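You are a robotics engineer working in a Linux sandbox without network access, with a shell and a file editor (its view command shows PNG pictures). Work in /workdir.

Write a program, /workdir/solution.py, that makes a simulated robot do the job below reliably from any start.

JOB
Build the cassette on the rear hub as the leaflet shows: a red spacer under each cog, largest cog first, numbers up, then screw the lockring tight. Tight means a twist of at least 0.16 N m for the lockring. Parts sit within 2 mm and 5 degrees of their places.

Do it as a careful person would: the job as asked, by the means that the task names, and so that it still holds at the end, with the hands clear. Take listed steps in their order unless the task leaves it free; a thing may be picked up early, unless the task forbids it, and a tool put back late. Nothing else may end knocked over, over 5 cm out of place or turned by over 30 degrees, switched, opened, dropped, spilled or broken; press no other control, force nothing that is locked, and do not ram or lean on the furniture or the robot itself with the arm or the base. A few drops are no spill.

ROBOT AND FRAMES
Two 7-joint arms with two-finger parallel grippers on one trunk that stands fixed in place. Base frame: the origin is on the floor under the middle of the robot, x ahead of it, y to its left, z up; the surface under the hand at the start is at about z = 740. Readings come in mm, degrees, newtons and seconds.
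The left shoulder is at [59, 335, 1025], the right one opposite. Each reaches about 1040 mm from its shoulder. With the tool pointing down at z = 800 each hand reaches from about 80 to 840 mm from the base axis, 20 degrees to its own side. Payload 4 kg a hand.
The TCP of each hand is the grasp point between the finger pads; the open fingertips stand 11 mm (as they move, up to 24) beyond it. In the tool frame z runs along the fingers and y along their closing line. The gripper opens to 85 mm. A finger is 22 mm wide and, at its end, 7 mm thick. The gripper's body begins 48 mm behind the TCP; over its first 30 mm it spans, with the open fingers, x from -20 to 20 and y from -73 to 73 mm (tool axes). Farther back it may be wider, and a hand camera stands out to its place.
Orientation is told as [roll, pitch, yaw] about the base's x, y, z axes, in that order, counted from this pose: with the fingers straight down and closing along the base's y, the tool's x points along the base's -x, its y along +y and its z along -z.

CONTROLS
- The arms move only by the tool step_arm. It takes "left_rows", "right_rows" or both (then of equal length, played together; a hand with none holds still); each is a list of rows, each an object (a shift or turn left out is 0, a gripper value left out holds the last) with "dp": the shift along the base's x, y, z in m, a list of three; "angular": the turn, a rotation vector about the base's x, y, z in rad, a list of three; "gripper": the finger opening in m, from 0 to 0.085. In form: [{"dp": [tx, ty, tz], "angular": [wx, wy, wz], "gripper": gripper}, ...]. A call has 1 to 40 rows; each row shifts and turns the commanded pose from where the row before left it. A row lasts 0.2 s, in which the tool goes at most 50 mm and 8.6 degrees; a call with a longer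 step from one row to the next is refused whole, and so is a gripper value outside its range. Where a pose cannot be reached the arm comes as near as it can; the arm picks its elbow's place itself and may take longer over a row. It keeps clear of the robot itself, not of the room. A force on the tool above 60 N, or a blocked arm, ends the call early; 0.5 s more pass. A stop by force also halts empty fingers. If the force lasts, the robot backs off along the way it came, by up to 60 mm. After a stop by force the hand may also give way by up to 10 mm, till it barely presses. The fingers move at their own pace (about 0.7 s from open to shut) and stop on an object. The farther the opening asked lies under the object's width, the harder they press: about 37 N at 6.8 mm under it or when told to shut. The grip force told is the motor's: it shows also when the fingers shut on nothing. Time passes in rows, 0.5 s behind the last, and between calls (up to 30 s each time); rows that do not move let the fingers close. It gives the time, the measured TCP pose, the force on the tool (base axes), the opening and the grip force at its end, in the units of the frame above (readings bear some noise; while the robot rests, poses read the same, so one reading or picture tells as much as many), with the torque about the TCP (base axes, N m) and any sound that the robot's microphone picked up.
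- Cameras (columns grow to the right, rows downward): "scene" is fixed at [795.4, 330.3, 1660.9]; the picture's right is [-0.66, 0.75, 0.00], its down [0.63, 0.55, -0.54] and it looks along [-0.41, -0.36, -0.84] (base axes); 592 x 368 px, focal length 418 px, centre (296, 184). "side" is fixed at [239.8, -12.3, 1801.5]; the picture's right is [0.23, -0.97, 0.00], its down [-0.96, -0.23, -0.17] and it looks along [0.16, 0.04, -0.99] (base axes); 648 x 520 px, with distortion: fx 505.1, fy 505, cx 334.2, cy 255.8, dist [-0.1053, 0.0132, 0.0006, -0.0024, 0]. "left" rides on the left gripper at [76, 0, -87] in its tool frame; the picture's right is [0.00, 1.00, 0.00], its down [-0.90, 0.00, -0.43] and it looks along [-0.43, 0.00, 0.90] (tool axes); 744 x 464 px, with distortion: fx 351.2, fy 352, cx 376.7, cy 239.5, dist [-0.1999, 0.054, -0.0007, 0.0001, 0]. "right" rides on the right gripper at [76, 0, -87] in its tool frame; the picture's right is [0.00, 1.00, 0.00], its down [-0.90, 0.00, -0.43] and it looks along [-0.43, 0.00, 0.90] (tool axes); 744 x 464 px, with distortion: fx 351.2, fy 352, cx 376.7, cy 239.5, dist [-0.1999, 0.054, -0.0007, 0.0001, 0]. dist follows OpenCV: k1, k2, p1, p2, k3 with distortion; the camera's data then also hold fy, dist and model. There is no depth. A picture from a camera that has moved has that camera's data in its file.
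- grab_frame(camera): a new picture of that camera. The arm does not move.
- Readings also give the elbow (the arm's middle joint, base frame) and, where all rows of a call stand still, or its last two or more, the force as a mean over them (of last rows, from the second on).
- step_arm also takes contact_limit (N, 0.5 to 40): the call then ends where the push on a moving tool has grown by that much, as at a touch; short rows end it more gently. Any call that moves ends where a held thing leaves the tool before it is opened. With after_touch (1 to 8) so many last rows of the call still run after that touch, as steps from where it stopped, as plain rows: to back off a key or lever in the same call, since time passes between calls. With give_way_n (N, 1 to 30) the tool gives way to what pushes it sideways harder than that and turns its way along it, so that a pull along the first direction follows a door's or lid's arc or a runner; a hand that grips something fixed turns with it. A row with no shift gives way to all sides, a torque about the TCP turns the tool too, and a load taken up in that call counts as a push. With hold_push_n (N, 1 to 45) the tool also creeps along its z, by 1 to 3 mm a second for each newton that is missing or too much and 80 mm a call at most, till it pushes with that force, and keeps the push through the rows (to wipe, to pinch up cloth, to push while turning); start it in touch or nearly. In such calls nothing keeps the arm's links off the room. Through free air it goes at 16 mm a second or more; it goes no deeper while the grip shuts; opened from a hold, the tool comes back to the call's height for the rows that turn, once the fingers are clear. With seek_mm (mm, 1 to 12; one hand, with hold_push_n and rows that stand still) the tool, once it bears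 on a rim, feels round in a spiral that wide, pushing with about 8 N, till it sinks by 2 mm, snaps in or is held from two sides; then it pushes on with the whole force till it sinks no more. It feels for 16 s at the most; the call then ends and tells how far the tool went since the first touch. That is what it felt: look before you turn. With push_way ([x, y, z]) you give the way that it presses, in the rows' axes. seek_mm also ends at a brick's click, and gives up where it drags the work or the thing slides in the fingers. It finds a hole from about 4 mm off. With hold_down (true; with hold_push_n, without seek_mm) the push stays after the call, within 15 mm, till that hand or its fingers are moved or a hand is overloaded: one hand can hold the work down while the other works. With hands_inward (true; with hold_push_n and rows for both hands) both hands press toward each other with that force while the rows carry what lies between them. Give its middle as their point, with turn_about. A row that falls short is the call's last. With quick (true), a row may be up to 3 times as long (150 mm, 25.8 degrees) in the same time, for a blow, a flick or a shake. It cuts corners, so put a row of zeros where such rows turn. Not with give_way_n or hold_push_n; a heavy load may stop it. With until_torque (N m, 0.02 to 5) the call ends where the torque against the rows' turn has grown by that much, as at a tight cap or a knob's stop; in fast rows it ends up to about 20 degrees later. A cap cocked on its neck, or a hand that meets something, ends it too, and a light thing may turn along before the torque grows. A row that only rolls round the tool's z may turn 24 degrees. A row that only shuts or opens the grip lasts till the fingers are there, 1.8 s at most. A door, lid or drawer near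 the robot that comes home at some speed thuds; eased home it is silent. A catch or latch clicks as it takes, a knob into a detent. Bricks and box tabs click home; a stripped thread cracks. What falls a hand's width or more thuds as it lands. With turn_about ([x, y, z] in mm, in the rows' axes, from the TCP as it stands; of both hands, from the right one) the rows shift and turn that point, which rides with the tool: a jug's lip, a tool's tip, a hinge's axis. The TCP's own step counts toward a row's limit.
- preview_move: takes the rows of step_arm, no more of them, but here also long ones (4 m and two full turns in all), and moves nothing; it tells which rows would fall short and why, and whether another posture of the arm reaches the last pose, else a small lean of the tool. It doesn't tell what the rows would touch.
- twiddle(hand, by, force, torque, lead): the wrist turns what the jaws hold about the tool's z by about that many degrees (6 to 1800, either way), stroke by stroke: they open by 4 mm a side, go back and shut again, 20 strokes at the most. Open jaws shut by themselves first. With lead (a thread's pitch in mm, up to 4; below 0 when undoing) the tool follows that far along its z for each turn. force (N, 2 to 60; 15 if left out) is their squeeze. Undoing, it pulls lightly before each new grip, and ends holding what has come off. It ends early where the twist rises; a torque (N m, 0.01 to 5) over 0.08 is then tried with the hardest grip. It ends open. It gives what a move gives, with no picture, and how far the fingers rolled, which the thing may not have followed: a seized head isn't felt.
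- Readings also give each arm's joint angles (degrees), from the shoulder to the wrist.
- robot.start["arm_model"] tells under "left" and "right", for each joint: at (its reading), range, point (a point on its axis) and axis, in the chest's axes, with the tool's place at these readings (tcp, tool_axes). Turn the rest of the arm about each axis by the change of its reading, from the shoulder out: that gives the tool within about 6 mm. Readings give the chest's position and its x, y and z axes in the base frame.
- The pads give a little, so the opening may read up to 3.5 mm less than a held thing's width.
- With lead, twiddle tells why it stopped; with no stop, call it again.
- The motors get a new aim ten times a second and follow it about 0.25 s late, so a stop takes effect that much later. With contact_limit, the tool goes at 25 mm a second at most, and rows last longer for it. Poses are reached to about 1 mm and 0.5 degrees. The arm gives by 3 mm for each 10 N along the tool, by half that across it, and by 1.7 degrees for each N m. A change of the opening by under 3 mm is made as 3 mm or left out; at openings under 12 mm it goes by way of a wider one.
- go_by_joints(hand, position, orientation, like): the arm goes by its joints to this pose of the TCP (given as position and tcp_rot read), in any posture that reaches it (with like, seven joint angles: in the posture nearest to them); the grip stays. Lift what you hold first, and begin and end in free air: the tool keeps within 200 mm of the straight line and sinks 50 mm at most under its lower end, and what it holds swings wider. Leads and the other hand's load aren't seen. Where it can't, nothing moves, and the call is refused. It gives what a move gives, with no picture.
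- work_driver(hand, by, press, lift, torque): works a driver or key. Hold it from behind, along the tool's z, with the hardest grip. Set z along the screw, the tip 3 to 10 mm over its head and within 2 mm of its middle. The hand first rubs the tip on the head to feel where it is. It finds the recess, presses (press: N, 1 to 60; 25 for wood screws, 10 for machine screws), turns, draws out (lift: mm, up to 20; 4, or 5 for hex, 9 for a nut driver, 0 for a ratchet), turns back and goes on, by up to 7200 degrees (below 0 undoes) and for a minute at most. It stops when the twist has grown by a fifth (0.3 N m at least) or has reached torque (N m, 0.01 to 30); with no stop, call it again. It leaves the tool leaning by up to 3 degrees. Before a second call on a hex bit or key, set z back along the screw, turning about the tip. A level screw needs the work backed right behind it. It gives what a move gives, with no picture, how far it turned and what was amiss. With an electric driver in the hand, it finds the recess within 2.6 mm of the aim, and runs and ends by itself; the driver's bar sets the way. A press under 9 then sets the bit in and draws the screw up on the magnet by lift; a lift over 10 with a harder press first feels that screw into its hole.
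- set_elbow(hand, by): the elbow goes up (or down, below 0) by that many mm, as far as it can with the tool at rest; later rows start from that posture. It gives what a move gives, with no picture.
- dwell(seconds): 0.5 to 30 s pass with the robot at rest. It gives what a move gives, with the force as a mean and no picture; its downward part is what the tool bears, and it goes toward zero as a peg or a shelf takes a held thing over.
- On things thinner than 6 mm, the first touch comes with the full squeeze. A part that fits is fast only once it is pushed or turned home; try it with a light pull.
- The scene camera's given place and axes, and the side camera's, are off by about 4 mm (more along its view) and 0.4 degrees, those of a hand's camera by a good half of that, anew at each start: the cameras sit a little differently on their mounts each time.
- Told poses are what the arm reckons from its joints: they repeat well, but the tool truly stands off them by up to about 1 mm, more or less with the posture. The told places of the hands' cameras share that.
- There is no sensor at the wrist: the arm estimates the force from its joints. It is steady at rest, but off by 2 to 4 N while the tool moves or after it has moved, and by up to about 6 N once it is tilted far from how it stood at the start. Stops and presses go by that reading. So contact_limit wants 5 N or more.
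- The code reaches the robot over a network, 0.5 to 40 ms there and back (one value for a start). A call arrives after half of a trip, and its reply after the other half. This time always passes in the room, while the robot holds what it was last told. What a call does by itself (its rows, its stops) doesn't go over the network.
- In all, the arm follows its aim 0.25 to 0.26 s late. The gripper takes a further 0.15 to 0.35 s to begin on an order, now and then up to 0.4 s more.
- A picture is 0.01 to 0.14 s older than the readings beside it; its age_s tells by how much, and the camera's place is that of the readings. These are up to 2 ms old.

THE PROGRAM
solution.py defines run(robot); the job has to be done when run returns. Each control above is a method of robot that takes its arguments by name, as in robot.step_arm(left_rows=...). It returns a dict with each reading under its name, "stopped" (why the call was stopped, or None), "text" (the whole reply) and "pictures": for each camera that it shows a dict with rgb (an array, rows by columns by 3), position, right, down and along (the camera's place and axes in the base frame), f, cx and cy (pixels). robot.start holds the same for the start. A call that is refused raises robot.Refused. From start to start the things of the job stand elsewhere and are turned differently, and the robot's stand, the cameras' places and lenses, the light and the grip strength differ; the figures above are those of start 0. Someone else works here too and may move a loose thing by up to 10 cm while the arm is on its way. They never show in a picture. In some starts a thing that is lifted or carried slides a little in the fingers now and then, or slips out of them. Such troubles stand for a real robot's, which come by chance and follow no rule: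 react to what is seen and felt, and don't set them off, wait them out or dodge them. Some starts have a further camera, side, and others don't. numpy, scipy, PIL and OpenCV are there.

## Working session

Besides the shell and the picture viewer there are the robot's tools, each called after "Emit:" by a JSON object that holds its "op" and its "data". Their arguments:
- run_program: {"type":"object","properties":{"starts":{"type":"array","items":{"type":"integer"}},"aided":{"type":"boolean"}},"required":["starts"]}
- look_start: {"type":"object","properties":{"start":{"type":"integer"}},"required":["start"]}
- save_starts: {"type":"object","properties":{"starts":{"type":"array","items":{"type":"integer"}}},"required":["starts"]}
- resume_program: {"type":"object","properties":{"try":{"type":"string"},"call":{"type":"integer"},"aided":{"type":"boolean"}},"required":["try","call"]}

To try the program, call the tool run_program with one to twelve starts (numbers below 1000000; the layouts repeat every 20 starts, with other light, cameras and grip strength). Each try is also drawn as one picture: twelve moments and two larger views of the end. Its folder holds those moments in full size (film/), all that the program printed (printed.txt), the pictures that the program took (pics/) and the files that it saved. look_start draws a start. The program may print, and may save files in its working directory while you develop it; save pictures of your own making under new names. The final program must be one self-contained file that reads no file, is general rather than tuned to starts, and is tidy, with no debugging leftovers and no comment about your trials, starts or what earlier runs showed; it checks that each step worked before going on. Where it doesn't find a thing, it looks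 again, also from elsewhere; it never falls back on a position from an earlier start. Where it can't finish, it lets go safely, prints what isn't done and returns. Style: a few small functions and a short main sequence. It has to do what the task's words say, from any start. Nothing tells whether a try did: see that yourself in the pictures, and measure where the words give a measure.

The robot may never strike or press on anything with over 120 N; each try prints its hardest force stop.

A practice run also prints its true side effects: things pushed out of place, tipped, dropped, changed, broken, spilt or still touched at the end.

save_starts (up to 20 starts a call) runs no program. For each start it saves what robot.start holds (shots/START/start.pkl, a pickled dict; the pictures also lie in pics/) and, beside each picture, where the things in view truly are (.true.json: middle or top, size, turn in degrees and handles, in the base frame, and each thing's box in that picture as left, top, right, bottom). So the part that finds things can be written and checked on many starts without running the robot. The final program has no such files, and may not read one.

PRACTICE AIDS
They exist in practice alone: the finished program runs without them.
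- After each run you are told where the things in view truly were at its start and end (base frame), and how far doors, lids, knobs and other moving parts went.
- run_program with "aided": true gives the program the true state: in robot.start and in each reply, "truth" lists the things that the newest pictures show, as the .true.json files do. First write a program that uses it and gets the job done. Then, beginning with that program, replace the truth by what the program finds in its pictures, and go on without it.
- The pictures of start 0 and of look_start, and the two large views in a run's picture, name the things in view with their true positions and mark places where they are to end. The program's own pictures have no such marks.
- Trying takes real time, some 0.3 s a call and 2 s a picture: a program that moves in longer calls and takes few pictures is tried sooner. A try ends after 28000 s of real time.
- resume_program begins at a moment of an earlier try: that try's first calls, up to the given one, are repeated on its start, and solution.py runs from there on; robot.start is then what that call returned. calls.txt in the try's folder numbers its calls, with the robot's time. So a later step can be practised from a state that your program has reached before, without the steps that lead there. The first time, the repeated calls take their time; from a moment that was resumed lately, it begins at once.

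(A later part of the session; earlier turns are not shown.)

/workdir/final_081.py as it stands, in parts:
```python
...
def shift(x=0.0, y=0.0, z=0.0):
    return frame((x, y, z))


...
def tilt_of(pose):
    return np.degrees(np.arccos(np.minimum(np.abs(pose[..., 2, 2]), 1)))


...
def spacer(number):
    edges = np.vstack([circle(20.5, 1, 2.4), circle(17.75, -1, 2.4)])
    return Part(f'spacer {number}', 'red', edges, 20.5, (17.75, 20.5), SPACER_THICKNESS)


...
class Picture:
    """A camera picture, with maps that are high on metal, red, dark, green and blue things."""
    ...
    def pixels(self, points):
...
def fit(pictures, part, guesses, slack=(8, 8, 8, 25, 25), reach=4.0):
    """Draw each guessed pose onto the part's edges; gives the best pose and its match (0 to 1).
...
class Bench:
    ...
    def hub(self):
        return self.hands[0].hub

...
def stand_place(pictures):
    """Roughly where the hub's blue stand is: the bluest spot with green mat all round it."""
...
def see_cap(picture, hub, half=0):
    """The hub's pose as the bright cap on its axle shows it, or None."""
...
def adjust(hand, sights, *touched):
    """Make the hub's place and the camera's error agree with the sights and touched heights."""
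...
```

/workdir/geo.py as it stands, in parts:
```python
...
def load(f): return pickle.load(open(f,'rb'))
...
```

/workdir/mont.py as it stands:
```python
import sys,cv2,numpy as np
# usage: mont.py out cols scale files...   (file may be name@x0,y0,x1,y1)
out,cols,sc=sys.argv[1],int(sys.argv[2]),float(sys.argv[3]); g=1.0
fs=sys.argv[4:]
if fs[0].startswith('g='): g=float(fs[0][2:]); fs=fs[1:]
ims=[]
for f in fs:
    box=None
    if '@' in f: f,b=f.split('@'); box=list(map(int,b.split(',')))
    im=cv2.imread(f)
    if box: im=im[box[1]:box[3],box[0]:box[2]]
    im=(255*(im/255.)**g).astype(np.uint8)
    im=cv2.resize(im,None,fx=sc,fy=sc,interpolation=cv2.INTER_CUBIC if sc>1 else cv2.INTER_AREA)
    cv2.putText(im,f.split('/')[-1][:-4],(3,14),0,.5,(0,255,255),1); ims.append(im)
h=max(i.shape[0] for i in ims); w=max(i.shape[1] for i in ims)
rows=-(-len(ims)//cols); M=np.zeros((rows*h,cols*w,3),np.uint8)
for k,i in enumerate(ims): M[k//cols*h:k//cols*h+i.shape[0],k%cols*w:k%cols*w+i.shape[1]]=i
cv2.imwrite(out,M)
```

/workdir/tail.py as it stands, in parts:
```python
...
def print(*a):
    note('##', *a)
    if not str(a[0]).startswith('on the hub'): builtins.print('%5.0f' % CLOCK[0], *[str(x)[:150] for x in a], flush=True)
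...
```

```bash
cd /workdir && sed -n 840,1250p solution.py
```

```text
    if match < (.3 if part.look == 'red' else .5 if numbered else .65):
        part.doubted.append(part.pose)
        raise Trouble('it is not where it was seen')
    part.pose, part.face_up = (numbered[-1], True) if numbered else (pose, not part.teeth)
    if part.look == 'dark':
        part.face_up = not is_thread_up(bench, pictures, part)
    else:
        rest_on_post(hand, part)


def wedge(hand, tool):
    """Take a cog that is wider than the open jaws: push them onto its rim, against its peg."""
    ahead = heading(tool[:, 0])[:3, 0]
    tool = shift(z=-.5 - 10 * max(tool[2, 0], 0)) @ tool      # leaning pads are higher in front
    hand.travel(shift(*-7 * ahead) @ tool @ shift(z=-45), WIDE_OPEN)
    hand.feel(shift(*3 * UP - 7 * ahead) @ tool)
    hand.move(shift(*3 * UP - ahead) @ tool, step=2)
    pushed = shift(*17 * ahead - 5 * UP) @ tool
    hand.play(hand.rows([pushed], 2) + [{}])
    back = (hand.pose - pushed)[:3, 3] - .5 * ahead
    hand.play([{'dp': (back / 5000).tolist()}] * 5 + [{}] * 2)
    return hand.reading('finger_gap') > WIDE_OPEN + .7


def clasp(hand, tool, width, on_mat):
    """Feel down to a grasp, right to the mat for a part that lies there, and shut the jaws."""
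    hand.travel(tool @ shift(z=-45), width + JAW_ROOM)
    hand.feel(shift(z=4) @ tool)
    hand.feel(shift(z=-10 * on_mat) @ tool, 1.5, 8 if on_mat else 5)
    if (hand.pose - tool)[2, 3] > 3.5:
        return False
    hand.grip(width - 11)
    return abs(hand.reading('finger_gap') - width) < 3.5


def pick(bench, part):
    """Examine the part, take it and lift it; tells whether the grip is fit for putting it on."""
    examine(bench, part)
    if part.is_home and not part.tried:
        part.home = shift(*part.pose[:3, 3])
    hand, tool, width, on_mat, firm = plan_grasp(bench, part, [bench.hand])
    part.tried.append(tool)
    holds = wedge(hand, tool) if width > WIDE_OPEN else clasp(hand, tool, width, on_mat)
    if not holds:
        hand.grip(width + JAW_ROOM)
        raise Trouble('the grasp missed')
    hand.load = np.linalg.inv(hand.pose) @ part.pose
    hand.move(first_lift(on_mat) @ hand.pose, step=4)
    hand.rise()
    return firm


def let_go(hand):
    """Release the held part, drawing the jaws off one that is wedged in them, and go up."""
    hand.load = None
    if hand.reading('finger_gap') > WIDE_OPEN:
        back = -1.5e-3 * heading(hand.pose[:, 0])[:3, 0]
        hand.play([{'dp': back.tolist()}] * 11, contact_limit=40)
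    hand.grip(hand.reading('finger_gap') + 7)
    hand.move(shift(z=10) @ hand.pose, step=10)
    hand.rise()


def receiving_grasp(bench, part, face, meeting):
    """The other hand's grasp of a part held out at the meeting pose, clear of the holding one."""
    giver = bench.hand

    def fingertips(tool, width):
        corners = product((-9, 9), (-width / 2 - 4, width / 2 + 4), [finger_reach(width)])
        return apply(tool, np.array(list(corners)))

    def merit(grasp):
        tool, width, lean = grasp
        apart = fingertips(tool, width)[:, None] - fingertips(meeting, giver.reading('finger_gap'))
        return (min(np.linalg.norm(apart, axis=-1).min(), 35) - abs(lean - 8) / 4
                + tool[:3, 0] @ [-2, 0, 3] + 30 * tool[1, 2] * giver.sign)

    how = ('pinched', SHALLOW_GRIP) if part.too_wide else ('across', grip_depth(bench, part))
    return max(grasps(part, face, *how), key=merit)


def turn_over(bench, part):
    """Pass the held part to the other hand, which takes it from its other face."""
    giver, taker = bench.hand, bench.hands[bench.hand is bench.hands[0]]
    meeting = turn('x', -90 * giver.sign) @ TOOL_DOWN
    askew = np.degrees((meeting @ giver.load)[0, 2]) * giver.sign
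    meeting = shift(470, 0, 1060) @ turn('z', askew / 2) @ meeting
    face = meeting @ giver.load @ shift(z=-part.rim) @ turn('y', 180)
    tool, width, _ = receiving_grasp(bench, part, face, meeting)
    giver.move(meeting @ shift(z=-100))
    taker.move(tool @ shift(z=-100), width + 12)
    giver.move(meeting)
    taker.move(tool @ shift(z=-30))
    taker.feel(tool, 2)
    taker.grip(width - 11)
    if abs(taker.reading('finger_gap') - width) < 3.5:
        taker.load, giver.load, bench.hand = np.linalg.inv(taker.pose) @ face, None, taker
        part.face_up = not part.teeth      # a cog has yet to show its number
    empty = giver if bench.hand is taker else taker
    empty.grip(empty.reading('finger_gap') + 12)
    empty.move(empty.pose @ shift(z=-100), step=20)
    empty.park()
    bench.hand.move(bench.hand.down_at(bench.hub[:3, 3] + UP * 90, 180 - 145 * bench.hand.sign))
    see_load(bench.hand, part)


def set_down(bench, part):
    """If the part is still held, put it back on its post."""
    hand, options = bench.hand, []
    if hand.load is None:
        return
    part.pose, width = part.home, hand.reading('finger_gap')
    points = obstacles(bench, part)
    for spin in range(0, 360, 20):
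        tool = part.home @ turn('z', spin) @ np.linalg.inv(hand.load)
        route = [hand.above(tool), tool]
        options.append((crowding(tool, width, points) + awkwardness(bench, hand, route), route,
                        Grasp(hand, tool, width, False, False)))
    with suppress(Trouble):
        tool = handiest(bench, options).tool
        hand.travel(shift(z=30) @ tool)
        hand.feel(shift(z=3) @ tool, 3)
    with suppress(Trouble):
        if hand.load is not None:
            hand.feel(shift(z=TABLE_Z - hand.pose[2, 3]) @ hand.pose, 2, 5)
    let_go(hand)


def fetch(bench, part):
    """Get the part firmly into a hand, face up. A frail grip only takes it back to its post."""
    for _ in range(3):
        firm = pick(bench, part)
        if not part.face_up and (firm or part.too_wide):
            see_load(bench.hand, part)
            if not part.face_up:
                turn_over(bench, part)
                firm = not part.too_wide
        if firm and part.face_up:
            return
        set_down(bench, part)
    raise Trouble('it cannot be got into the hand the right way up')


# ---------------------------------------------------------------- putting on

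def see_load(hand, part):
    """Measure how the part sits in the fingers, where it may have slid; gives the picture."""
    if abs(hand.reading('finger_gap') - WIDE_OPEN) < .4:
        hand.load = None
        raise Trouble('it slipped out of the fingers')
    picture, tool = hand.look(), hand.pose
    pivot = shift(*hand.load[:3, 3])
    guesses = [tool @ shift(x, 0, z) @ pivot @ turn('y', pitch) @ np.linalg.inv(pivot) @ hand.load
               for x, z, pitch in product((0, -6, 6), (0, -6, 6), (0, -14, 14, -30, 30))]
    pose, match = fit([picture], part, [guess @ spin for guess in guesses for spin in part.spins])
    if match < .4:
        raise Trouble('it is not seen in the fingers')
    ray = (pose - picture.pose)[:3, 3] / np.linalg.norm((pose - picture.pose)[:3, 3])
    farther = (pose - tool @ hand.load)[:3, 3] @ ray
    pose = shift(*-ray * np.clip(farther / 2, -.8, .8)) @ pose      # one view tells distance poorly
    numbered = read_number(picture, part, pose) if part.teeth else None
    hand.load = np.linalg.inv(tool) @ (pose if numbered is None else numbered)
    part.face_up |= numbered is not None
    return picture


def over_hub(hand, part, height, aside=(0, 0)):
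    """The tool pose that holds the part square over the hub, its lower face at that height."""
    return hand.hub @ shift(*aside, height + part.thickness) @ np.linalg.inv(hand.load)


def line_up(hand, part):
    """Bring the held part over the axle and correct by the camera till the two are in line."""
    height = 40 if part.look == 'dark' else .5
    hand.travel(over_hub(hand, part, max(height, 25)))
    for _ in range(3):
        hand.feel(over_hub(hand, part, height))
        hub = see_cap(see_load(hand, part), hand.hub)
        hand.hub = hand.hub if hub is None else hub
        error = np.linalg.inv(hand.pose) @ over_hub(hand, part, height)
        if np.linalg.norm(error[:3, 3]) < 2.5 and np.trace(error[:3, :3]) > 2.997:
            return
        hand.feel(over_hub(hand, part, height + 8))


def held_pose(hand):
    """The held part's pose in the hub's frame."""
    return np.linalg.inv(hand.hub) @ hand.pose @ hand.load


def depth_on(hand, part):
    """How far the held part's lower face is under the splines' ends."""
    return SPLINE_TOP + part.thickness - held_pose(hand)[2, 3]


def fingers_down(bench, part):
    """Whether the fingertips stand on the cogs that are on the hub already."""
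    hand = bench.hand
    tips = lowest(hand.pose, hand_blocks(hand.reading('finger_gap')))
    return tips < hand.hub[2, 3] + bench.top_cog(part) + 1.2


def lower(bench, part, aside=(0, 0)):
    """Feel down with the held part, to a little way along the splines."""
    hand = bench.hand
    for height in (3.5, 2.3, 1.3):
        hand.feel(over_hub(hand, part, SPLINE_TOP + height, aside), 2, 6)
    push = 12 if part.teeth and not part.too_wide else 8
    hand.feel(over_hub(hand, part, max(bench.seat(part) - 2.5, SPLINE_TOP - 7), aside), 1, push)


def is_on(bench, part):
    """Whether the held part has entered the splines, or will when it is let go."""
    hand = bench.hand
    if depth_on(hand, part) < 5.5 or part.too_wide:
        see_load(hand, part)
    pose, depth = held_pose(hand), depth_on(hand, part)
    on_all_round = depth - BORE_RADIUS * np.sin(np.radians(tilt_of(pose))) > 2.5
    will_drop_on = depth > 1.3 or (fingers_down(bench, part) and np.hypot(*pose[:2, 3]) < .7)
    return on_all_round or (will_drop_on and tilt_of(pose) < 4 and not part.too_wide)


def slide_on(bench, part):
    """Lower the part onto the splines; where it bears on their ends, feel for the way in."""
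    hand, can_seek = bench.hand, part.teeth and not part.too_wide
    lower(bench, part)
    for aside in [(0, 0), *spokes(5)[[0, 2, 4, 1, 3], :2] * .8]:
        if part.look == 'dark' or is_on(bench, part):
            break
        if can_seek and tilt_of(held_pose(hand)) < 7 and not fingers_down(bench, part):
            hand.play([{}] * 2, hold_push_n=8, seek_mm=2, push_way=[0, 0, -1])
            if is_on(bench, part):
                break
        if tilt_of(held_pose(hand)) > 4:
            aside = -.7 * heading(held_pose(hand)[:, 2])[:2, 0]      # toward the side that caught
            line_up(hand, part)
        lower(bench, part, aside)
    else:
        if part.too_wide and not is_on(bench, part):      # drawing the jaws off would drag it down
            raise Trouble('it does not go onto the splines')
    if depth_on(hand, part) > 4.5 or part.too_wide:
        rest = SPLINE_TOP - bench.seat(part) - depth_on(hand, part)
        hand.feel(shift(z=-max(rest, 0)) @ hand.pose, 2, 8)


def press_top(hand, opening, force):
    """Press the fingertips down on both sides of the axle; gives the height that they reach."""
    above = hand.hub @ shift(z=finger_reach(opening) + 10) @ TOOL_DOWN
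    hand.travel(above @ shift(z=-10), opening)
    hand.grip(opening)
    hand.feel(above @ shift(z=10 - SPLINE_SEAT), 2, force)
    height = hand.pose[2, 3] - finger_reach(opening) - hand.hub[2, 3]
    hand.grip(opening + 15)
    hand.rise()
    return height


def view_hub(bench, yaw=0):
    """A picture of the hub from above, and the hub's pose in that picture."""
    hand = bench.upright_hand()
    hand.travel(hand.hub @ shift(z=45) @ turn('z', yaw) @ TOOL_DOWN, WIDE_OPEN)
    picture = hand.look()
    hub = see_cap(picture, hand.hub)
    return picture, hand.hub if hub is None else hub


def see_hanging(bench, part):
    """The pose, in the hub's frame, of a part that hangs cocked on the splines' ends, or None."""
    hangs = np.array([turn('z', way) @ shift(off, 0, SPLINE_TOP + 1.5 - .4 * off)
                      @ turn('zy', -way, tilt) @ spin
                      for way, (off, tilt), spin in product(range(0, 360, 12), HANGS, part.spins)])
    for yaw in (0, 180) if part.teeth else (0, 120, 240):
        picture, hub = view_hub(bench, yaw)
        pose, match = fit([picture], part, hub @ hangs, (3, 3, 3, 10, 10), 3)
        pose = read_number(picture, part, pose) if part.teeth else pose
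        if pose is not None and match > (.4 if part.teeth else .7):
            part.pose = pose
            return np.linalg.inv(hub) @ pose
    return None


def steer(hand, hang):
    """Press a hanging cog level with the fingertips, and rub it round till it drops on."""
    level = shift(*hang[:2, 3], SPLINE_TOP + finger_reach(40)) @ heading(hang[:, 2])
    start = min((hand.hub @ level @ turn('z', side) @ TOOL_DOWN for side in (-90, 90)),
                key=lambda tool: abs(hand.lean_and_roll(tool)[1] - 180))
    hand.travel(start @ shift(z=-35), 40)
    hand.feel(start @ shift(z=4), 1.5, 8)
    twist = Rotation.from_matrix(hang[:3, :3]).as_rotvec(degrees=True)[2]
    turned = hand.pose @ turn('z', np.clip(twist, -60, 60))
    middle = frame([*hand.hub[:2, 3], turned[2, 3]], turned[:3, :3])
    circuit = [shift(*way) @ middle for way in (*spokes(5), *2 * spokes(8))]
    hand.play(hand.rows([turned, middle, *circuit, middle], 1, 3), hold_push_n=6)
    hand.rise()


def looks_seated(bench, part):
    """Whether the camera shows the part level at its place; keeps its pose if it shows at all."""
    picture, hub = view_hub(bench)
    seat = hub @ shift(z=bench.seat(part) + part.thickness)
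    pose, match = fit([picture], part, seat, (.3, .3, 4, 3, 3), 2)
    pose = read_number(picture, part, pose) if part.teeth else pose
    part.pose = pose if match > .38 else None
    if part.pose is None:
        return False
    error = np.linalg.inv(seat) @ pose
    is_down = -2.2 < error[2, 3] < min(2.2, (SPLINE_TOP - bench.seat(part)) / 2)
    is_square = np.hypot(*error[:2, 3]) < 1.1 and tilt_of(error) < 2.4
    return is_down and is_square and np.trace(error[:3, :3]) > 2.99


def is_seated(bench, part, released):
    """Look whether the part lies at its place; if it hangs or stops short, work it down."""
    for _ in range(6):
        if looks_seated(bench, part):
            return True
        hang = None if part.look == 'dark' else see_hanging(bench, part)
        if hang is None or not part.teeth:
            break
        if np.hypot(*hang[:2, 3]) > 10.5:      # not round the axle: pressing would tip it off
            return False
        steer(bench.hand, hang)
    is_cocked = part.pose is not None and tilt_of(part.pose) > 12
    if is_cocked or (part.pose is None and not released):      # better found and taken again
        return False
    top = press_top(bench.hand, 28 if part.look == 'dark' else 36.5, 12)
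    felt = abs(top - bench.seat(part) - part.thickness) < 1.2
    return looks_seated(bench, part) or (felt and part.pose is not None)


def put_on_next(bench):
    """Take the next part to its place on the hub; after a mishap, find it again and start over."""
    part = bench.loose[0]
    for _ in range(12):
        survey(bench)
        released = False
        try:
            fetch(bench, part)
            line_up(bench.hand, part)
            slide_on(bench, part)
            released = True
            let_go(bench.hand)
        except Trouble as trouble:
            print(f'{part.name}: {trouble}')
            set_down(bench, part)
        with suppress(Trouble):
            if is_seated(bench, part, released):
                part.pose = bench.hub @ shift(z=bench.seat(part) + part.thickness)
                bench.built.append(bench.loose.pop(0))
                return
    raise Trouble(f'the {part.name} could not be put on')


# ---------------------------------------------------------------- tightening

def surround(hand, height):
    """Bring the open fingertips down round the lockring, to a height over the splines' ends."""
    tool = hand.down_at(hand.hub[:3, 3] + UP * (SPLINE_TOP + height + finger_reach(40)), 180)
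    hand.travel(tool @ shift(z=-10), 55)
    hand.feel(tool, 2)


def screw(hand, height, degrees):
    surround(hand, height)
    hand.command('twiddle', hand=hand.side, by=degrees, force=60, torque=.35, lead=1.0)


def twist_borne(hand):
    """The twist that the lockring bears in the hardest grip.

    The torque reading drifts, so it is taken with shut and with open fingers alternately.
    """
    surround(hand, .7)
    twists = []
    for opening in (0, 50) * 7:
        hand.grip(opening)
        hand.play([{'angular': [0, 0, -np.radians(1.5)], 'gripper': opening / 1000}] * 3)
        twists.append(hand.reading('ft_torque')[2])
    return np.mean(twists[::2]) - np.mean(twists[1::2])


def tighten(bench):
    """Screw the lockring on till it is down and bears the twist, by the mean of two rounds."""
    hand, twists = bench.upright_hand(), [0]
    screw(hand, 4, 1080)
    for _ in range(8):
        with suppress(Trouble):
            screw(hand, 1.3, 400)
            is_down = press_top(hand, 28, 6) < SPLINE_TOP + 7.2
            twists.append(twist_borne(hand) if is_down else 0)
        if np.mean(twists[-2:]) > TIGHT_TWIST:
            return
    raise Trouble('the lockring does not come tight')


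def run(robot):
    bench = Bench(robot)
    try:
        find_hub(bench)
        take_stock(bench)
        while bench.loose:
            put_on_next(bench)
        tighten(bench)
        print('The cassette is built and the lockring is tight.')
    except (Trouble, robot.Refused) as trouble:
        left = [part.name for part in bench.loose] + ['tightening']
        print(f'Stopped ({trouble}). Not done: {", ".join(left)}.')
    for hand in bench.hands:
        with suppress(Trouble):
            hand.grip(WIDE_OPEN)
            hand.park()
```

```bash
cd /workdir && head -5 runs/081_start5000/calls.txt | cut -c1-220; echo ...; grep -n -i "left the tool\|thud\|stopped" runs/081_start5000/calls.txt | cut -c1-260 | tail -12; for s in 5000 5168 5210; do echo == $s; ls runs/081_start$s/pics | grep png | tail -42 | tr '\n' ' '; echo; done
```

```text
1 2.3 s step_arm
2 4.0 s go_by_joints
3 6.0 s step_arm
4 6.1 s grab_frame
5 7.4 s step_arm
...
== 5000
383_left.png 394_left.png 405_left.png 408_left.png 411_left.png 424_left.png 435_left.png 438_left.png 441_left.png 453_left.png 463_left.png 466_left.png 469_left.png 482_left.png 487_left.png 494_left.png 498_right.png 501_right.png 513_right.png 518_right.png 523_right.png 526_right.png 529_right.png 539_right.png 541_right.png 544_right.png 546_right.png 549_left.png 553_right.png 556_right.png 569_right.png 574_right.png 579_right.png 582_right.png 585_right.png 595_right.png 600_right.png 606_right.png 611_left.png 614_left.png 624_left.png 634_left.png 
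== 5168
366_left.png 374_left.png 376_left.png 383_left.png 386_left.png 389_left.png 399_left.png 410_left.png 413_left.png 416_left.png 427_left.png 438_left.png 441_left.png 444_left.png 456_left.png 458_left.png 461_left.png 463_left.png 465_left.png 468_left.png 471_left.png 481_left.png 485_left.png 495_left.png 498_left.png 501_left.png 512_left.png 523_left.png 526_left.png 529_left.png 539_left.png 544_left.png 550_left.png 554_right.png 557_right.png 567_right.png 572_right.png 577_right.png 582_left.png 585_left.png 595_left.png 604_left.png 
== 5210
375_right.png 379_left.png 382_left.png 394_left.png 405_right.png 408_right.png 411_right.png 423_right.png 433_right.png 436_right.png 439_right.png 451_right.png 461_right.png 464_right.png 467_right.png 478_right.png 488_right.png 491_right.png 494_right.png 506_right.png 516_right.png 519_right.png 522_right.png 532_right.png 538_right.png 543_right.png 545_right.png 552_right.png 556_left.png 558_left.png 571_right.png 574_right.png 577_right.png 587_right.png 592_right.png 597_right.png 601_right.png 604_right.png 614_right.png 617_right.png 620_right.png 629_right.png 
```

```bash
cd /workdir && p=runs/081_start5000/pics; q=runs/081_start5168/pics; r=runs/081_start5210/pics; python mont.py /tmp/mis.png 4 0.56 g=0.75 $p/498_right.png $p/501_right.png $p/513_right.png $p/518_right.png $p/523_right.png $p/526_right.png $p/529_right.png $p/539_right.png $q/471_left.png $q/481_left.png $q/485_left.png $q/501_left.png $r/522_right.png $r/532_right.png $r/538_right.png $r/543_right.png $r/545_right.png $r/552_right.png $r/556_left.png $r/558_left.png
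```

```text
(no output)
```

View /tmp/mis.png

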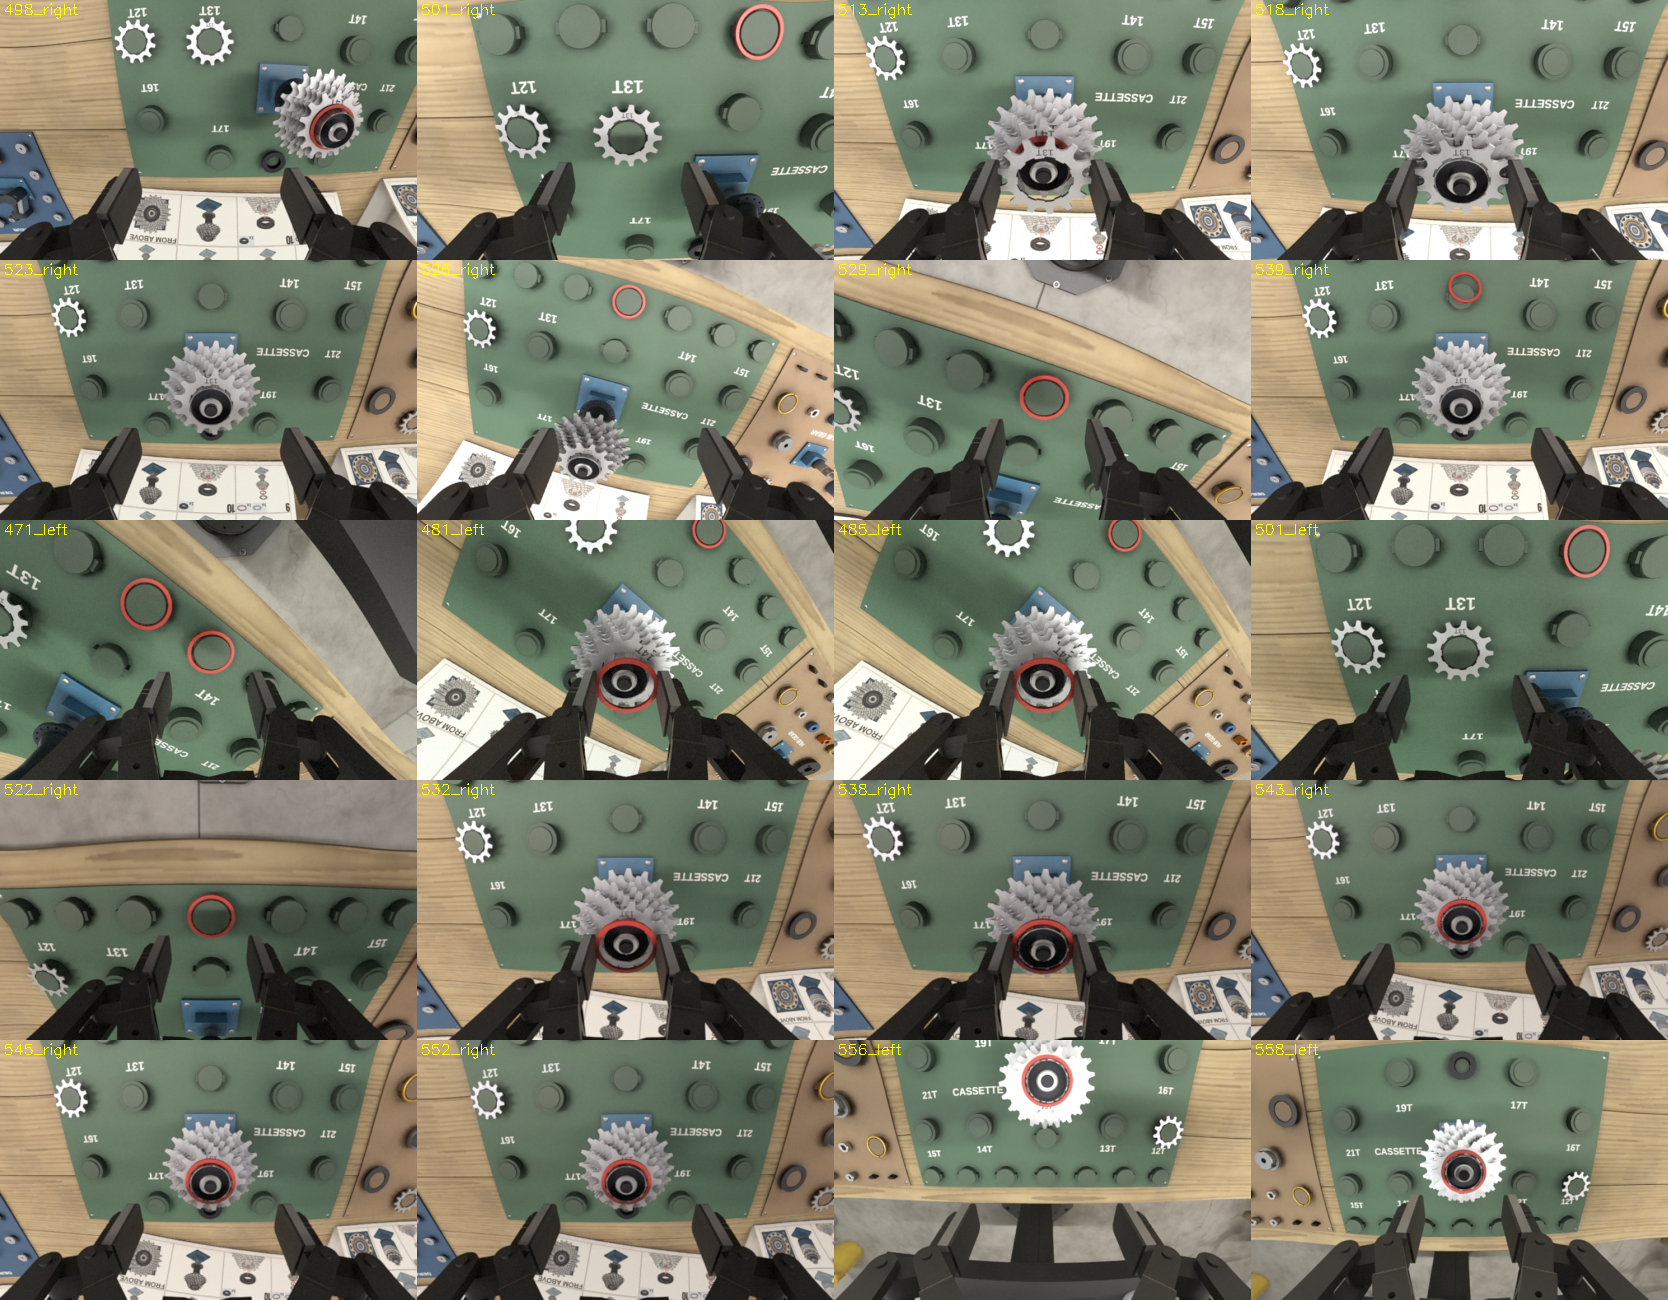

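```bash
cd /workdir && r=runs/081_start5210/pics; q=runs/081_start5168/pics; b=@290,170,460,330; python mont.py /tmp/mis2.png 4 2.4 g=0.75 $r/543_right.png$b $r/545_right.png$b $r/552_right.png$b $r/556_left.png@290,0,460,160 $r/558_left.png@290,160,460,320 $r/571_right.png$b $r/597_right.png$b $r/629_right.png$b; python mont.py /tmp/mis3.png 4 0.56 g=0.75 $q/438_left.png $q/441_left.png $q/444_left.png $q/456_left.png $q/458_left.png $q/461_left.png $q/463_left.png $q/465_left.png $q/468_left.png $q/471_left.png $q/481_left.png $q/495_left.png; sed -n 540,575p runs/081_start5210/calls.txt
```

```text
540 760.1 s step_arm
541 760.8 s step_arm
542 762.5 s step_arm
543 762.6 s grab_frame
544 764.3 s step_arm
545 765.5 s step_arm
546 766.4 s step_arm
547 768.1 s step_arm
548 768.2 s grab_frame
549 768.4 s preview_move
550 772.1 s step_arm
551 772.2 s grab_frame
552 773.3 s step_arm
553 774.8 s step_arm
554 774.9 s grab_frame
555 775.0 s preview_move
556 776.0 s step_arm
557 778.7 s step_arm
558 779.9 s step_arm
559 781.6 s step_arm
560 782.9 s step_arm
561 785.2 s step_arm
562 786.9 s step_arm
563 787.6 s step_arm
564 787.7 s grab_frame
565 788.7 s step_arm
566 789.6 s step_arm
567 789.6 s grab_frame
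568 790.6 s step_arm
569 791.6 s step_arm
570 791.6 s grab_frame
571 796.6 s step_arm
572 797.3 s step_arm
573 798.1 s step_arm
574 800.0 s step_arm
575 802.0 s step_arm
```

View /tmp/mis2.png

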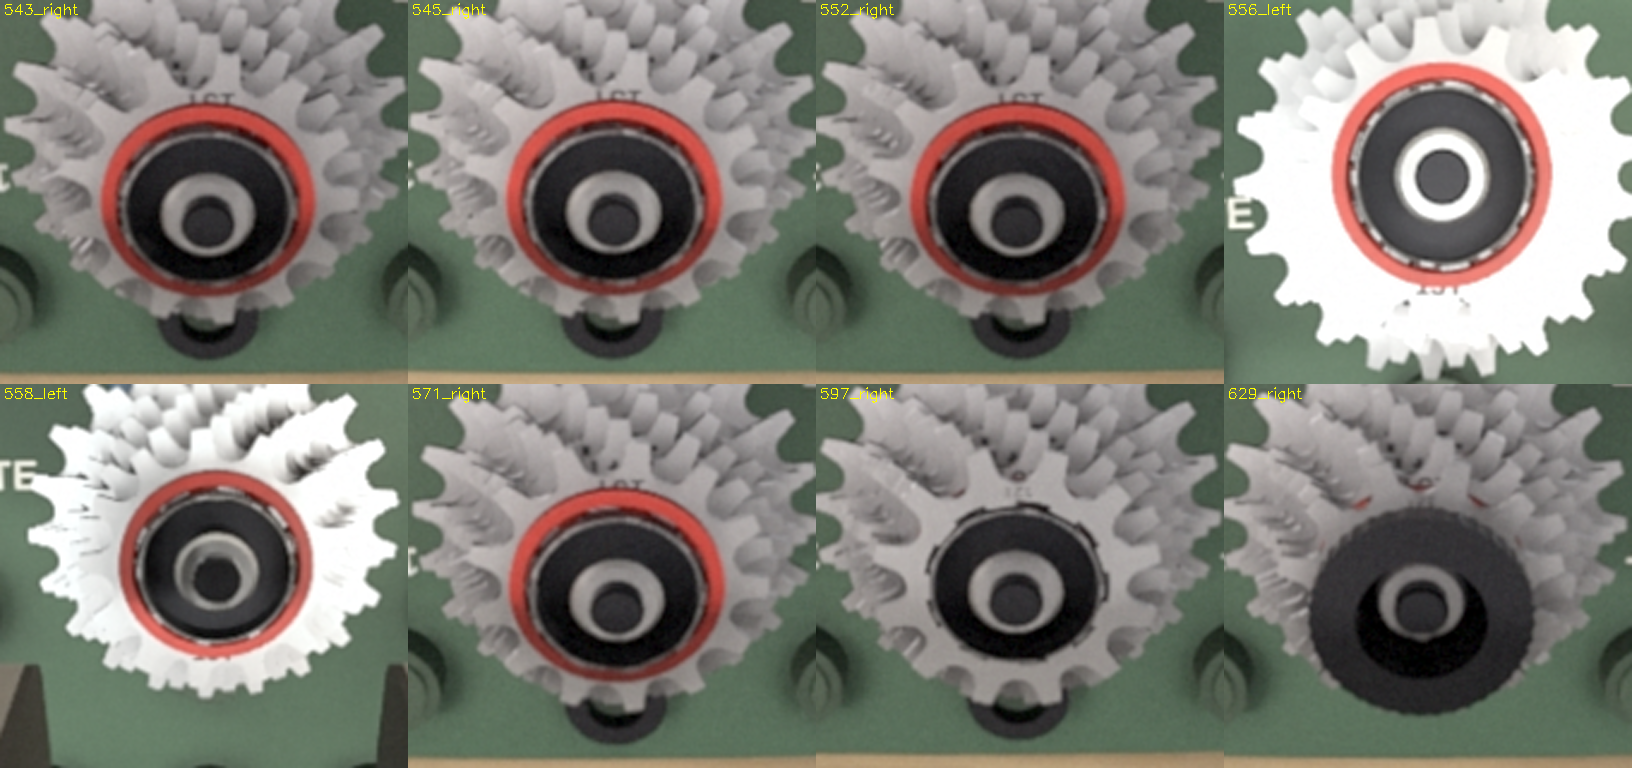

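View /tmp/mis3.png

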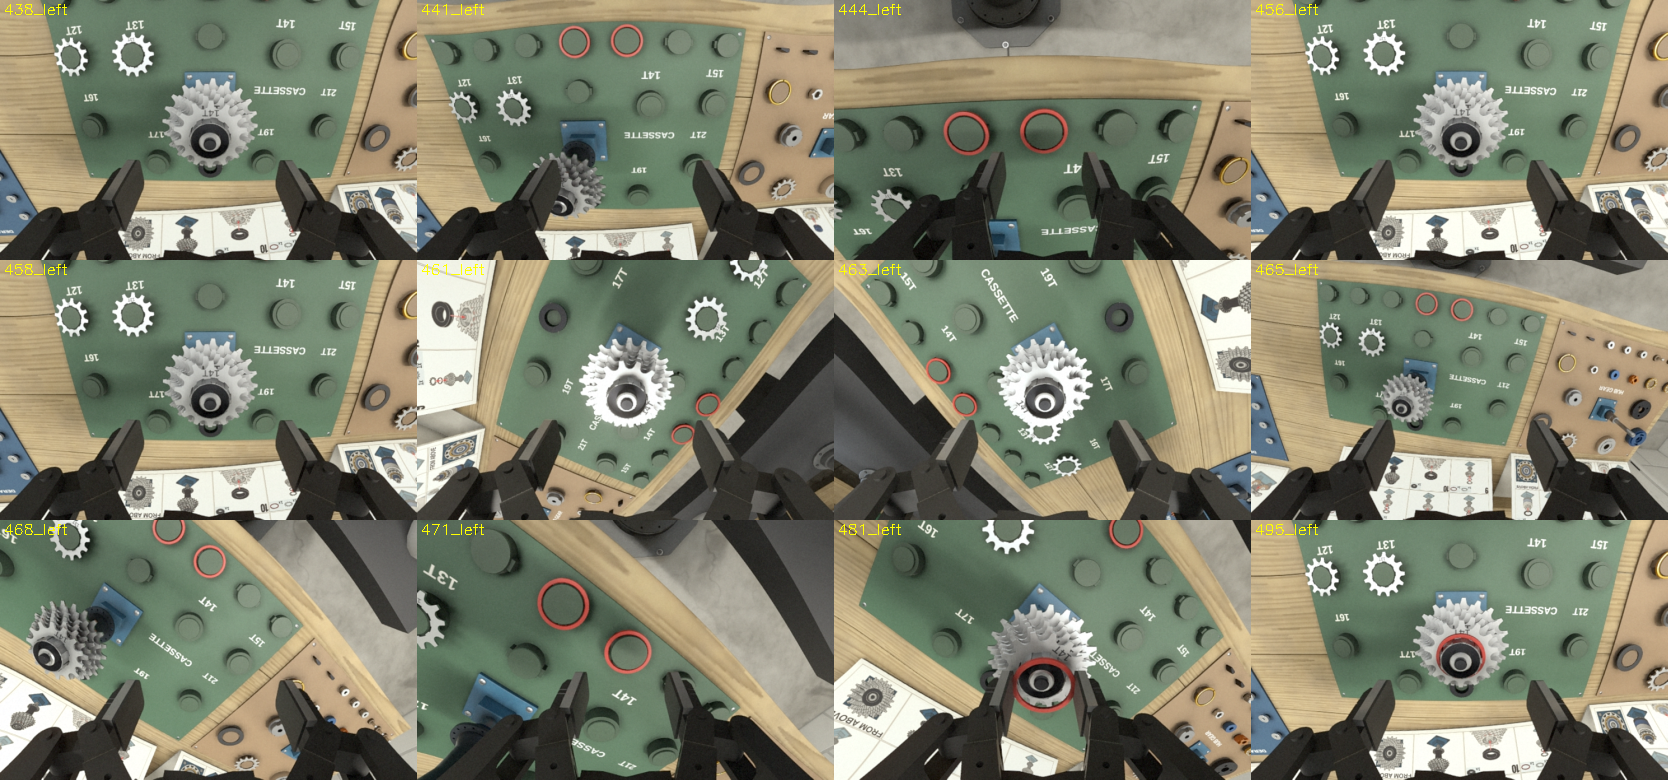

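```bash
cd /workdir && ls runs/081_start5210/pics | head -40 | tr '\n' ' '; echo; cat runs/081_start5210/pics/543_right.json; echo; ls *.py | tr '\n' ' '; echo; cat lg.sh; grep -n "note(" src/f_*.py src/g_*.py | head -40
```

```text
000_left.json 000_left.png 000_right.json 000_right.png 000_scene.json 000_scene.png 000_side.json 000_side.png 003_right.json 003_right.png 006_right.json 006_right.png 008_right.json 008_right.png 011_right.json 011_right.png 013_right.json 013_right.png 016_right.json 016_right.png 026_left.json 026_left.png 028_left.json 028_left.png 031_left.json 031_left.png 033_left.json 033_left.png 036_left.json 036_left.png 038_left.json 038_left.png 047_left.json 047_left.png 055_right.json 055_right.png 058_right.json 058_right.png 076_right.json 076_right.png 
{"position": [548.4, -50.4, 1029.6], "right": [0.0038, 1.0, -0.0039], "down": [0.9031, -0.0018, 0.4296], "along": [0.4296, -0.0051, -0.9031], "f": 351.2, "cx": 376.7, "cy": 239.5, "fy": 352.0, "dist": [-0.1999, 0.054, -0.0007, 0.0001, 0], "model": "radial", "age_s": 0.024}
common.py crop.py dev.py dv.py e.py e1.py e10.py e11.py e12.py e13.py e14.py e15.py e16.py e17.py e18.py e2.py e3.py e4.py e5.py e6.py e7.py e8.py e9.py ed.py edit1.py edit2.py edit3.py final_064.py final_075.py final_081.py geo.py mkres.py mkset.py mont.py solution.py st1.py st2.py st3.py t1.py t10.py t11.py t12.py t13.py t14.py t15.py t2.py t20.py t21.py t22.py t3.py t30.py t31.py t32.py t33.py t34.py t35.py t36.py t37.py t38.py t4.py t40.py t41.py t42.py t5.py t6.py t7.py t8.py t9.py tail.py unused.py x.py x1.py x2.py x3.py x4.py x5.py x6.py x7.py x8.py x9.py xcoax.py xdrop.py xflip.py xlib.py xx.py 
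#!/bin/bash
# compact log: lg.sh RUNGLOB
for r in runs/$1; do echo "== $r"; grep -v -E " (number|cap|calibration) " $r/log.txt | cut -c1-${2:-150}; done
src/f_grasp.py:117:            note('plan', grasp.hand.side, grasp.tool @ TOOL_DOWN, 'width', grasp.width, 'firm', grasp.firm, 'cost', _)
src/g_steps.py:7:    note('thread', bench.height(part), upright, inverted)
src/g_steps.py:15:    note('post', over)
src/g_steps.py:38:    note('examine', part.name, pose, match, [float(edge_match(p, part, pose[None])[0]) for p in pictures])
src/g_steps.py:84:    note('picked', hand.pose @ TOOL_DOWN, hand.reading('finger_gap'), hand.reading('contact_force'))
src/g_steps.py:131:    note('meeting', meeting, tool, face)
src/g_steps.py:138:    note('taken', taker.pose, giver.pose, taker.reading('finger_gap'), taker.reading('contact_force'))
src/g_steps.py:199:    note('load', np.linalg.inv(tool @ hand.load) @ pose, match)
src/g_steps.py:252:    note('aim', held_pose(hand))
src/g_steps.py:260:    note('depth', depth_on(hand, part), hand.reading('contact_force'), 'tips', fingers_down(bench, part))
src/g_steps.py:263:        note('seen', depth_on(hand, part), held_pose(hand))
src/g_steps.py:279:            note('sought', hand.reply['stopped'])
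src/g_steps.py:292:    note('down', depth_on(hand, part), held_pose(hand))
src/g_steps.py:302:    note('pressed', height, hand.reading('contact_force'))
src/g_steps.py:326:        note('hanging', None if pose is None else np.linalg.inv(hub) @ pose, match)
src/g_steps.py:345:    note('steered', np.linalg.inv(hand.hub) @ hand.pose @ shift(z=finger_reach(40)) @ TOOL_DOWN, hand.reading('contact_force'), hand.reply['stopped'])
src/g_steps.py:355:    note('seated', None if pose is None else np.linalg.inv(seat) @ pose, match)
src/g_steps.py:403:                note('## on the hub:', part.name)
src/g_steps.py:420:    note('twiddle', hand.reply['stopped'], hand.pose @ TOOL_DOWN, hand.reading('finger_gap'))
src/g_steps.py:434:    note('twists', np.median(np.subtract(twists[::2], twists[1::2])), np.mean(twists[::2]) - np.mean(twists[1::2]), np.subtract(twists[::2], twists[1::2]), hand.pose[:3, 3])
```

```bash
cd /workdir && cat > /tmp/rep.py <<'E'
import sys, json, glob, types, numpy as np, cv2
sys.path.insert(0,'/workdir')
import final_081 as S
np.set_printoptions(precision=2, suppress=True, linewidth=150)
d='runs/081_start5210/pics/'
def shot(n):
    j=json.load(open(d+n+'.json')); j['rgb']=cv2.imread(d+n+'.png')[:,:,::-1]; return j
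hand=types.SimpleNamespace(mount_error=np.eye(4))
pics=[S.Picture(shot(n)) for n in ('000_left','000_right','000_scene','000_side')]
hand.hub=S.shift(*S.stand_place(pics)-S.UP*S.STAND_FOOT)
sights=[]
for n in ('003','006','008','011','013','016'):
    p=S.Picture(shot(n+'_right')); hub=S.see_cap(p,hand.hub,12 if sights else 45)
    if hub is not None: sights.append((p,p.pixels(hub[:3,3]+S.UP*S.CAP_TOP))); hand.hub=hub
S.adjust(hand,sights); print('camera only',hand.hub[:3,3],hand.mount_error[:3,3])
# hub height as used: the view pose is 45 over it
j=shot('543_right'); print('view', j['position'])
for n in ('543','545','552','571','597'): print(n, shot(n+'_right')['position'])
z=j['position'][2]-87-45
for zz in (z,):
    S.adjust(hand,sights,zz); print('with z',hand.hub[:3,3],hand.mount_error[:3,3])
    part=S.spacer(8); seatz=S.SPLINE_SEAT+7*(2.62+1.8)
    for n in ('543','545','552','571'):
        p=S.Picture(shot(n+'_right'),hand.mount_error); hub=S.see_cap(p,hand.hub)
        seat=hub@S.shift(z=seatz+part.thickness)
        pose,m=S.fit([p],part,seat,(.3,.3,4,3,3),2); e=np.linalg.inv(seat)@pose
        print(n,hub[:3,3],'err',e[:3,3],'tilt %.2f'%S.tilt_of(e),'match %.2f'%m, 'tr',np.trace(e[:3,:3]))
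E
python /tmp/rep.py; for r in runs/080_*; do [ -f $r/log.txt ] && grep -A1 " seated " $r/log.txt | head -0; done; grep -h " seated \| pressed \|on the hub" runs/080_start5084/log.txt | cut -c1-140 | head -50
```

```text
camera only [624.49 -49.57 897.16] [1.39 0.74 0.22]
view [548.4, -50.4, 1029.6]
543 [548.4, -50.4, 1029.6]
545 [549.2, -50.7, 1028.7]
552 [548.1, -49.1, 1028.9]
571 [548.5, -51.0, 1028.2]
597 [549.7, -49.4, 1028.5]
with z [624.49 -49.57 897.6 ] [ 1.4   0.94 -0.12]
543 [624.25 -49.78 897.6 ] err [ 0.66 -0.02 -0.27] tilt 2.75 match 0.85 tr 2.9976999550382963
545 [624.3  -49.65 897.6 ] err [ 0.66 -0.01 -0.23] tilt 2.85 match 0.84 tr 2.9975194432032044
552 [624.04 -49.65 897.6 ] err [ 0.68  0.03 -0.38] tilt 3.15 match 0.82 tr 2.996974967615653
571 [624.09 -50.15 897.6 ] err [ 0.52 -0.06 -0.52] tilt 1.44 match 0.78 tr 2.9993700767753237
  127 p18 seated [-0.1, 0.0, 0.5]/[-0.5, -1.3, 0.0] 0.49
  127 p18 ## on the hub: spacer 1
  170 p23 seated [-0.1, 0.1, 0.9]/[0.2, 0.3, -0.0] 0.9
  170 p23 ## on the hub: 21T cog
  206 p27 seated [0.3, -0.1, 5.9]/[2.0, -0.9, -0.0] 0.58
  232 p30 pressed -34.79 [0.5, 1.0, 2.1]
  236 p31 seated [0.3, 0.1, 0.7]/[-1.6, -1.4, 0.0] 0.57
  236 p31 ## on the hub: spacer 2
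  272 p35 seated [-0.7, -0.0, 0.4]/[0.0, -0.2, 0.0] 0.82
  272 p35 ## on the hub: 19T cog
  305 p39 seated [0.3, -0.1, 5.1]/[3.1, -0.6, -0.0] 0.6
  330 p42 pressed -30.78 [-0.4, 0.4, 1.3]
  334 p43 seated [0.2, -0.1, 0.5]/[-0.9, -0.6, 0.0] 0.59
  334 p43 ## on the hub: spacer 3
  368 p47 seated [-0.5, 0.4, 1.3]/[0.6, -1.2, -0.6] 0.69
  368 p47 ## on the hub: 17T cog
  412 p51 seated [0.2, 0.0, 0.5]/[-1.6, -1.5, 0.0] 0.6
  412 p51 ## on the hub: spacer 4
  447 p55 seated [-0.5, 0.0, 1.0]/[-0.1, -1.1, -0.3] 0.76
  447 p55 ## on the hub: 16T cog
  483 p59 seated [0.2, -0.0, -0.1]/[-0.4, -0.4, 0.0] 0.61
  483 p59 ## on the hub: spacer 5
  516 p63 seated [-0.1, -0.3, -0.1]/[0.2, -0.4, -0.1] 0.83
  516 p63 ## on the hub: 15T cog
  549 p67 seated [0.3, -0.1, 4.5]/[4.4, -1.1, -0.0] 0.7
  572 p69 pressed -17.19 [2.6, 0.1, 2.7]
  576 p70 seated [0.2, 0.1, 0.5]/[-1.7, -1.1, 0.0] 0.61
  576 p70 ## on the hub: spacer 6
  606 p74 seated [-0.4, -0.2, 1.0]/[-0.1, -0.8, -0.4] 0.81
  606 p74 ## on the hub: 14T cog
  634 p79 seated [0.1, -0.1, 0.2]/[0.1, -1.1, -0.0] 0.69
  634 p79 ## on the hub: spacer 7
  663 p84 seated [-0.3, 0.2, 0.9]/[0.1, -1.3, 0.2] 0.88
  663 p84 ## on the hub: 13T cog
  690 p89 seated [0.3, -0.1, 0.1]/[0.6, 1.0, 0.0] 0.85
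  690 p89 ## on the hub: spacer 8
  720 p94 seated [0.1, -0.3, 0.1]/[-0.0, -0.4, -0.4] 0.81
  720 p94 ## on the hub: 12T cog
  756 p98 seated [0.1, 0.0, -0.3]/[0.1, -0.1, -0.0] 0.66
  756 p98 ## on the hub: lockring
  893 p98 pressed 0.56 [1.1, 1.3, 1.9]
  992 p98 pressed 0.06 [0.2, -1.2, 2.4]
 1071 p98 pressed 0.06 [0.4, -1.3, 2.5]
```

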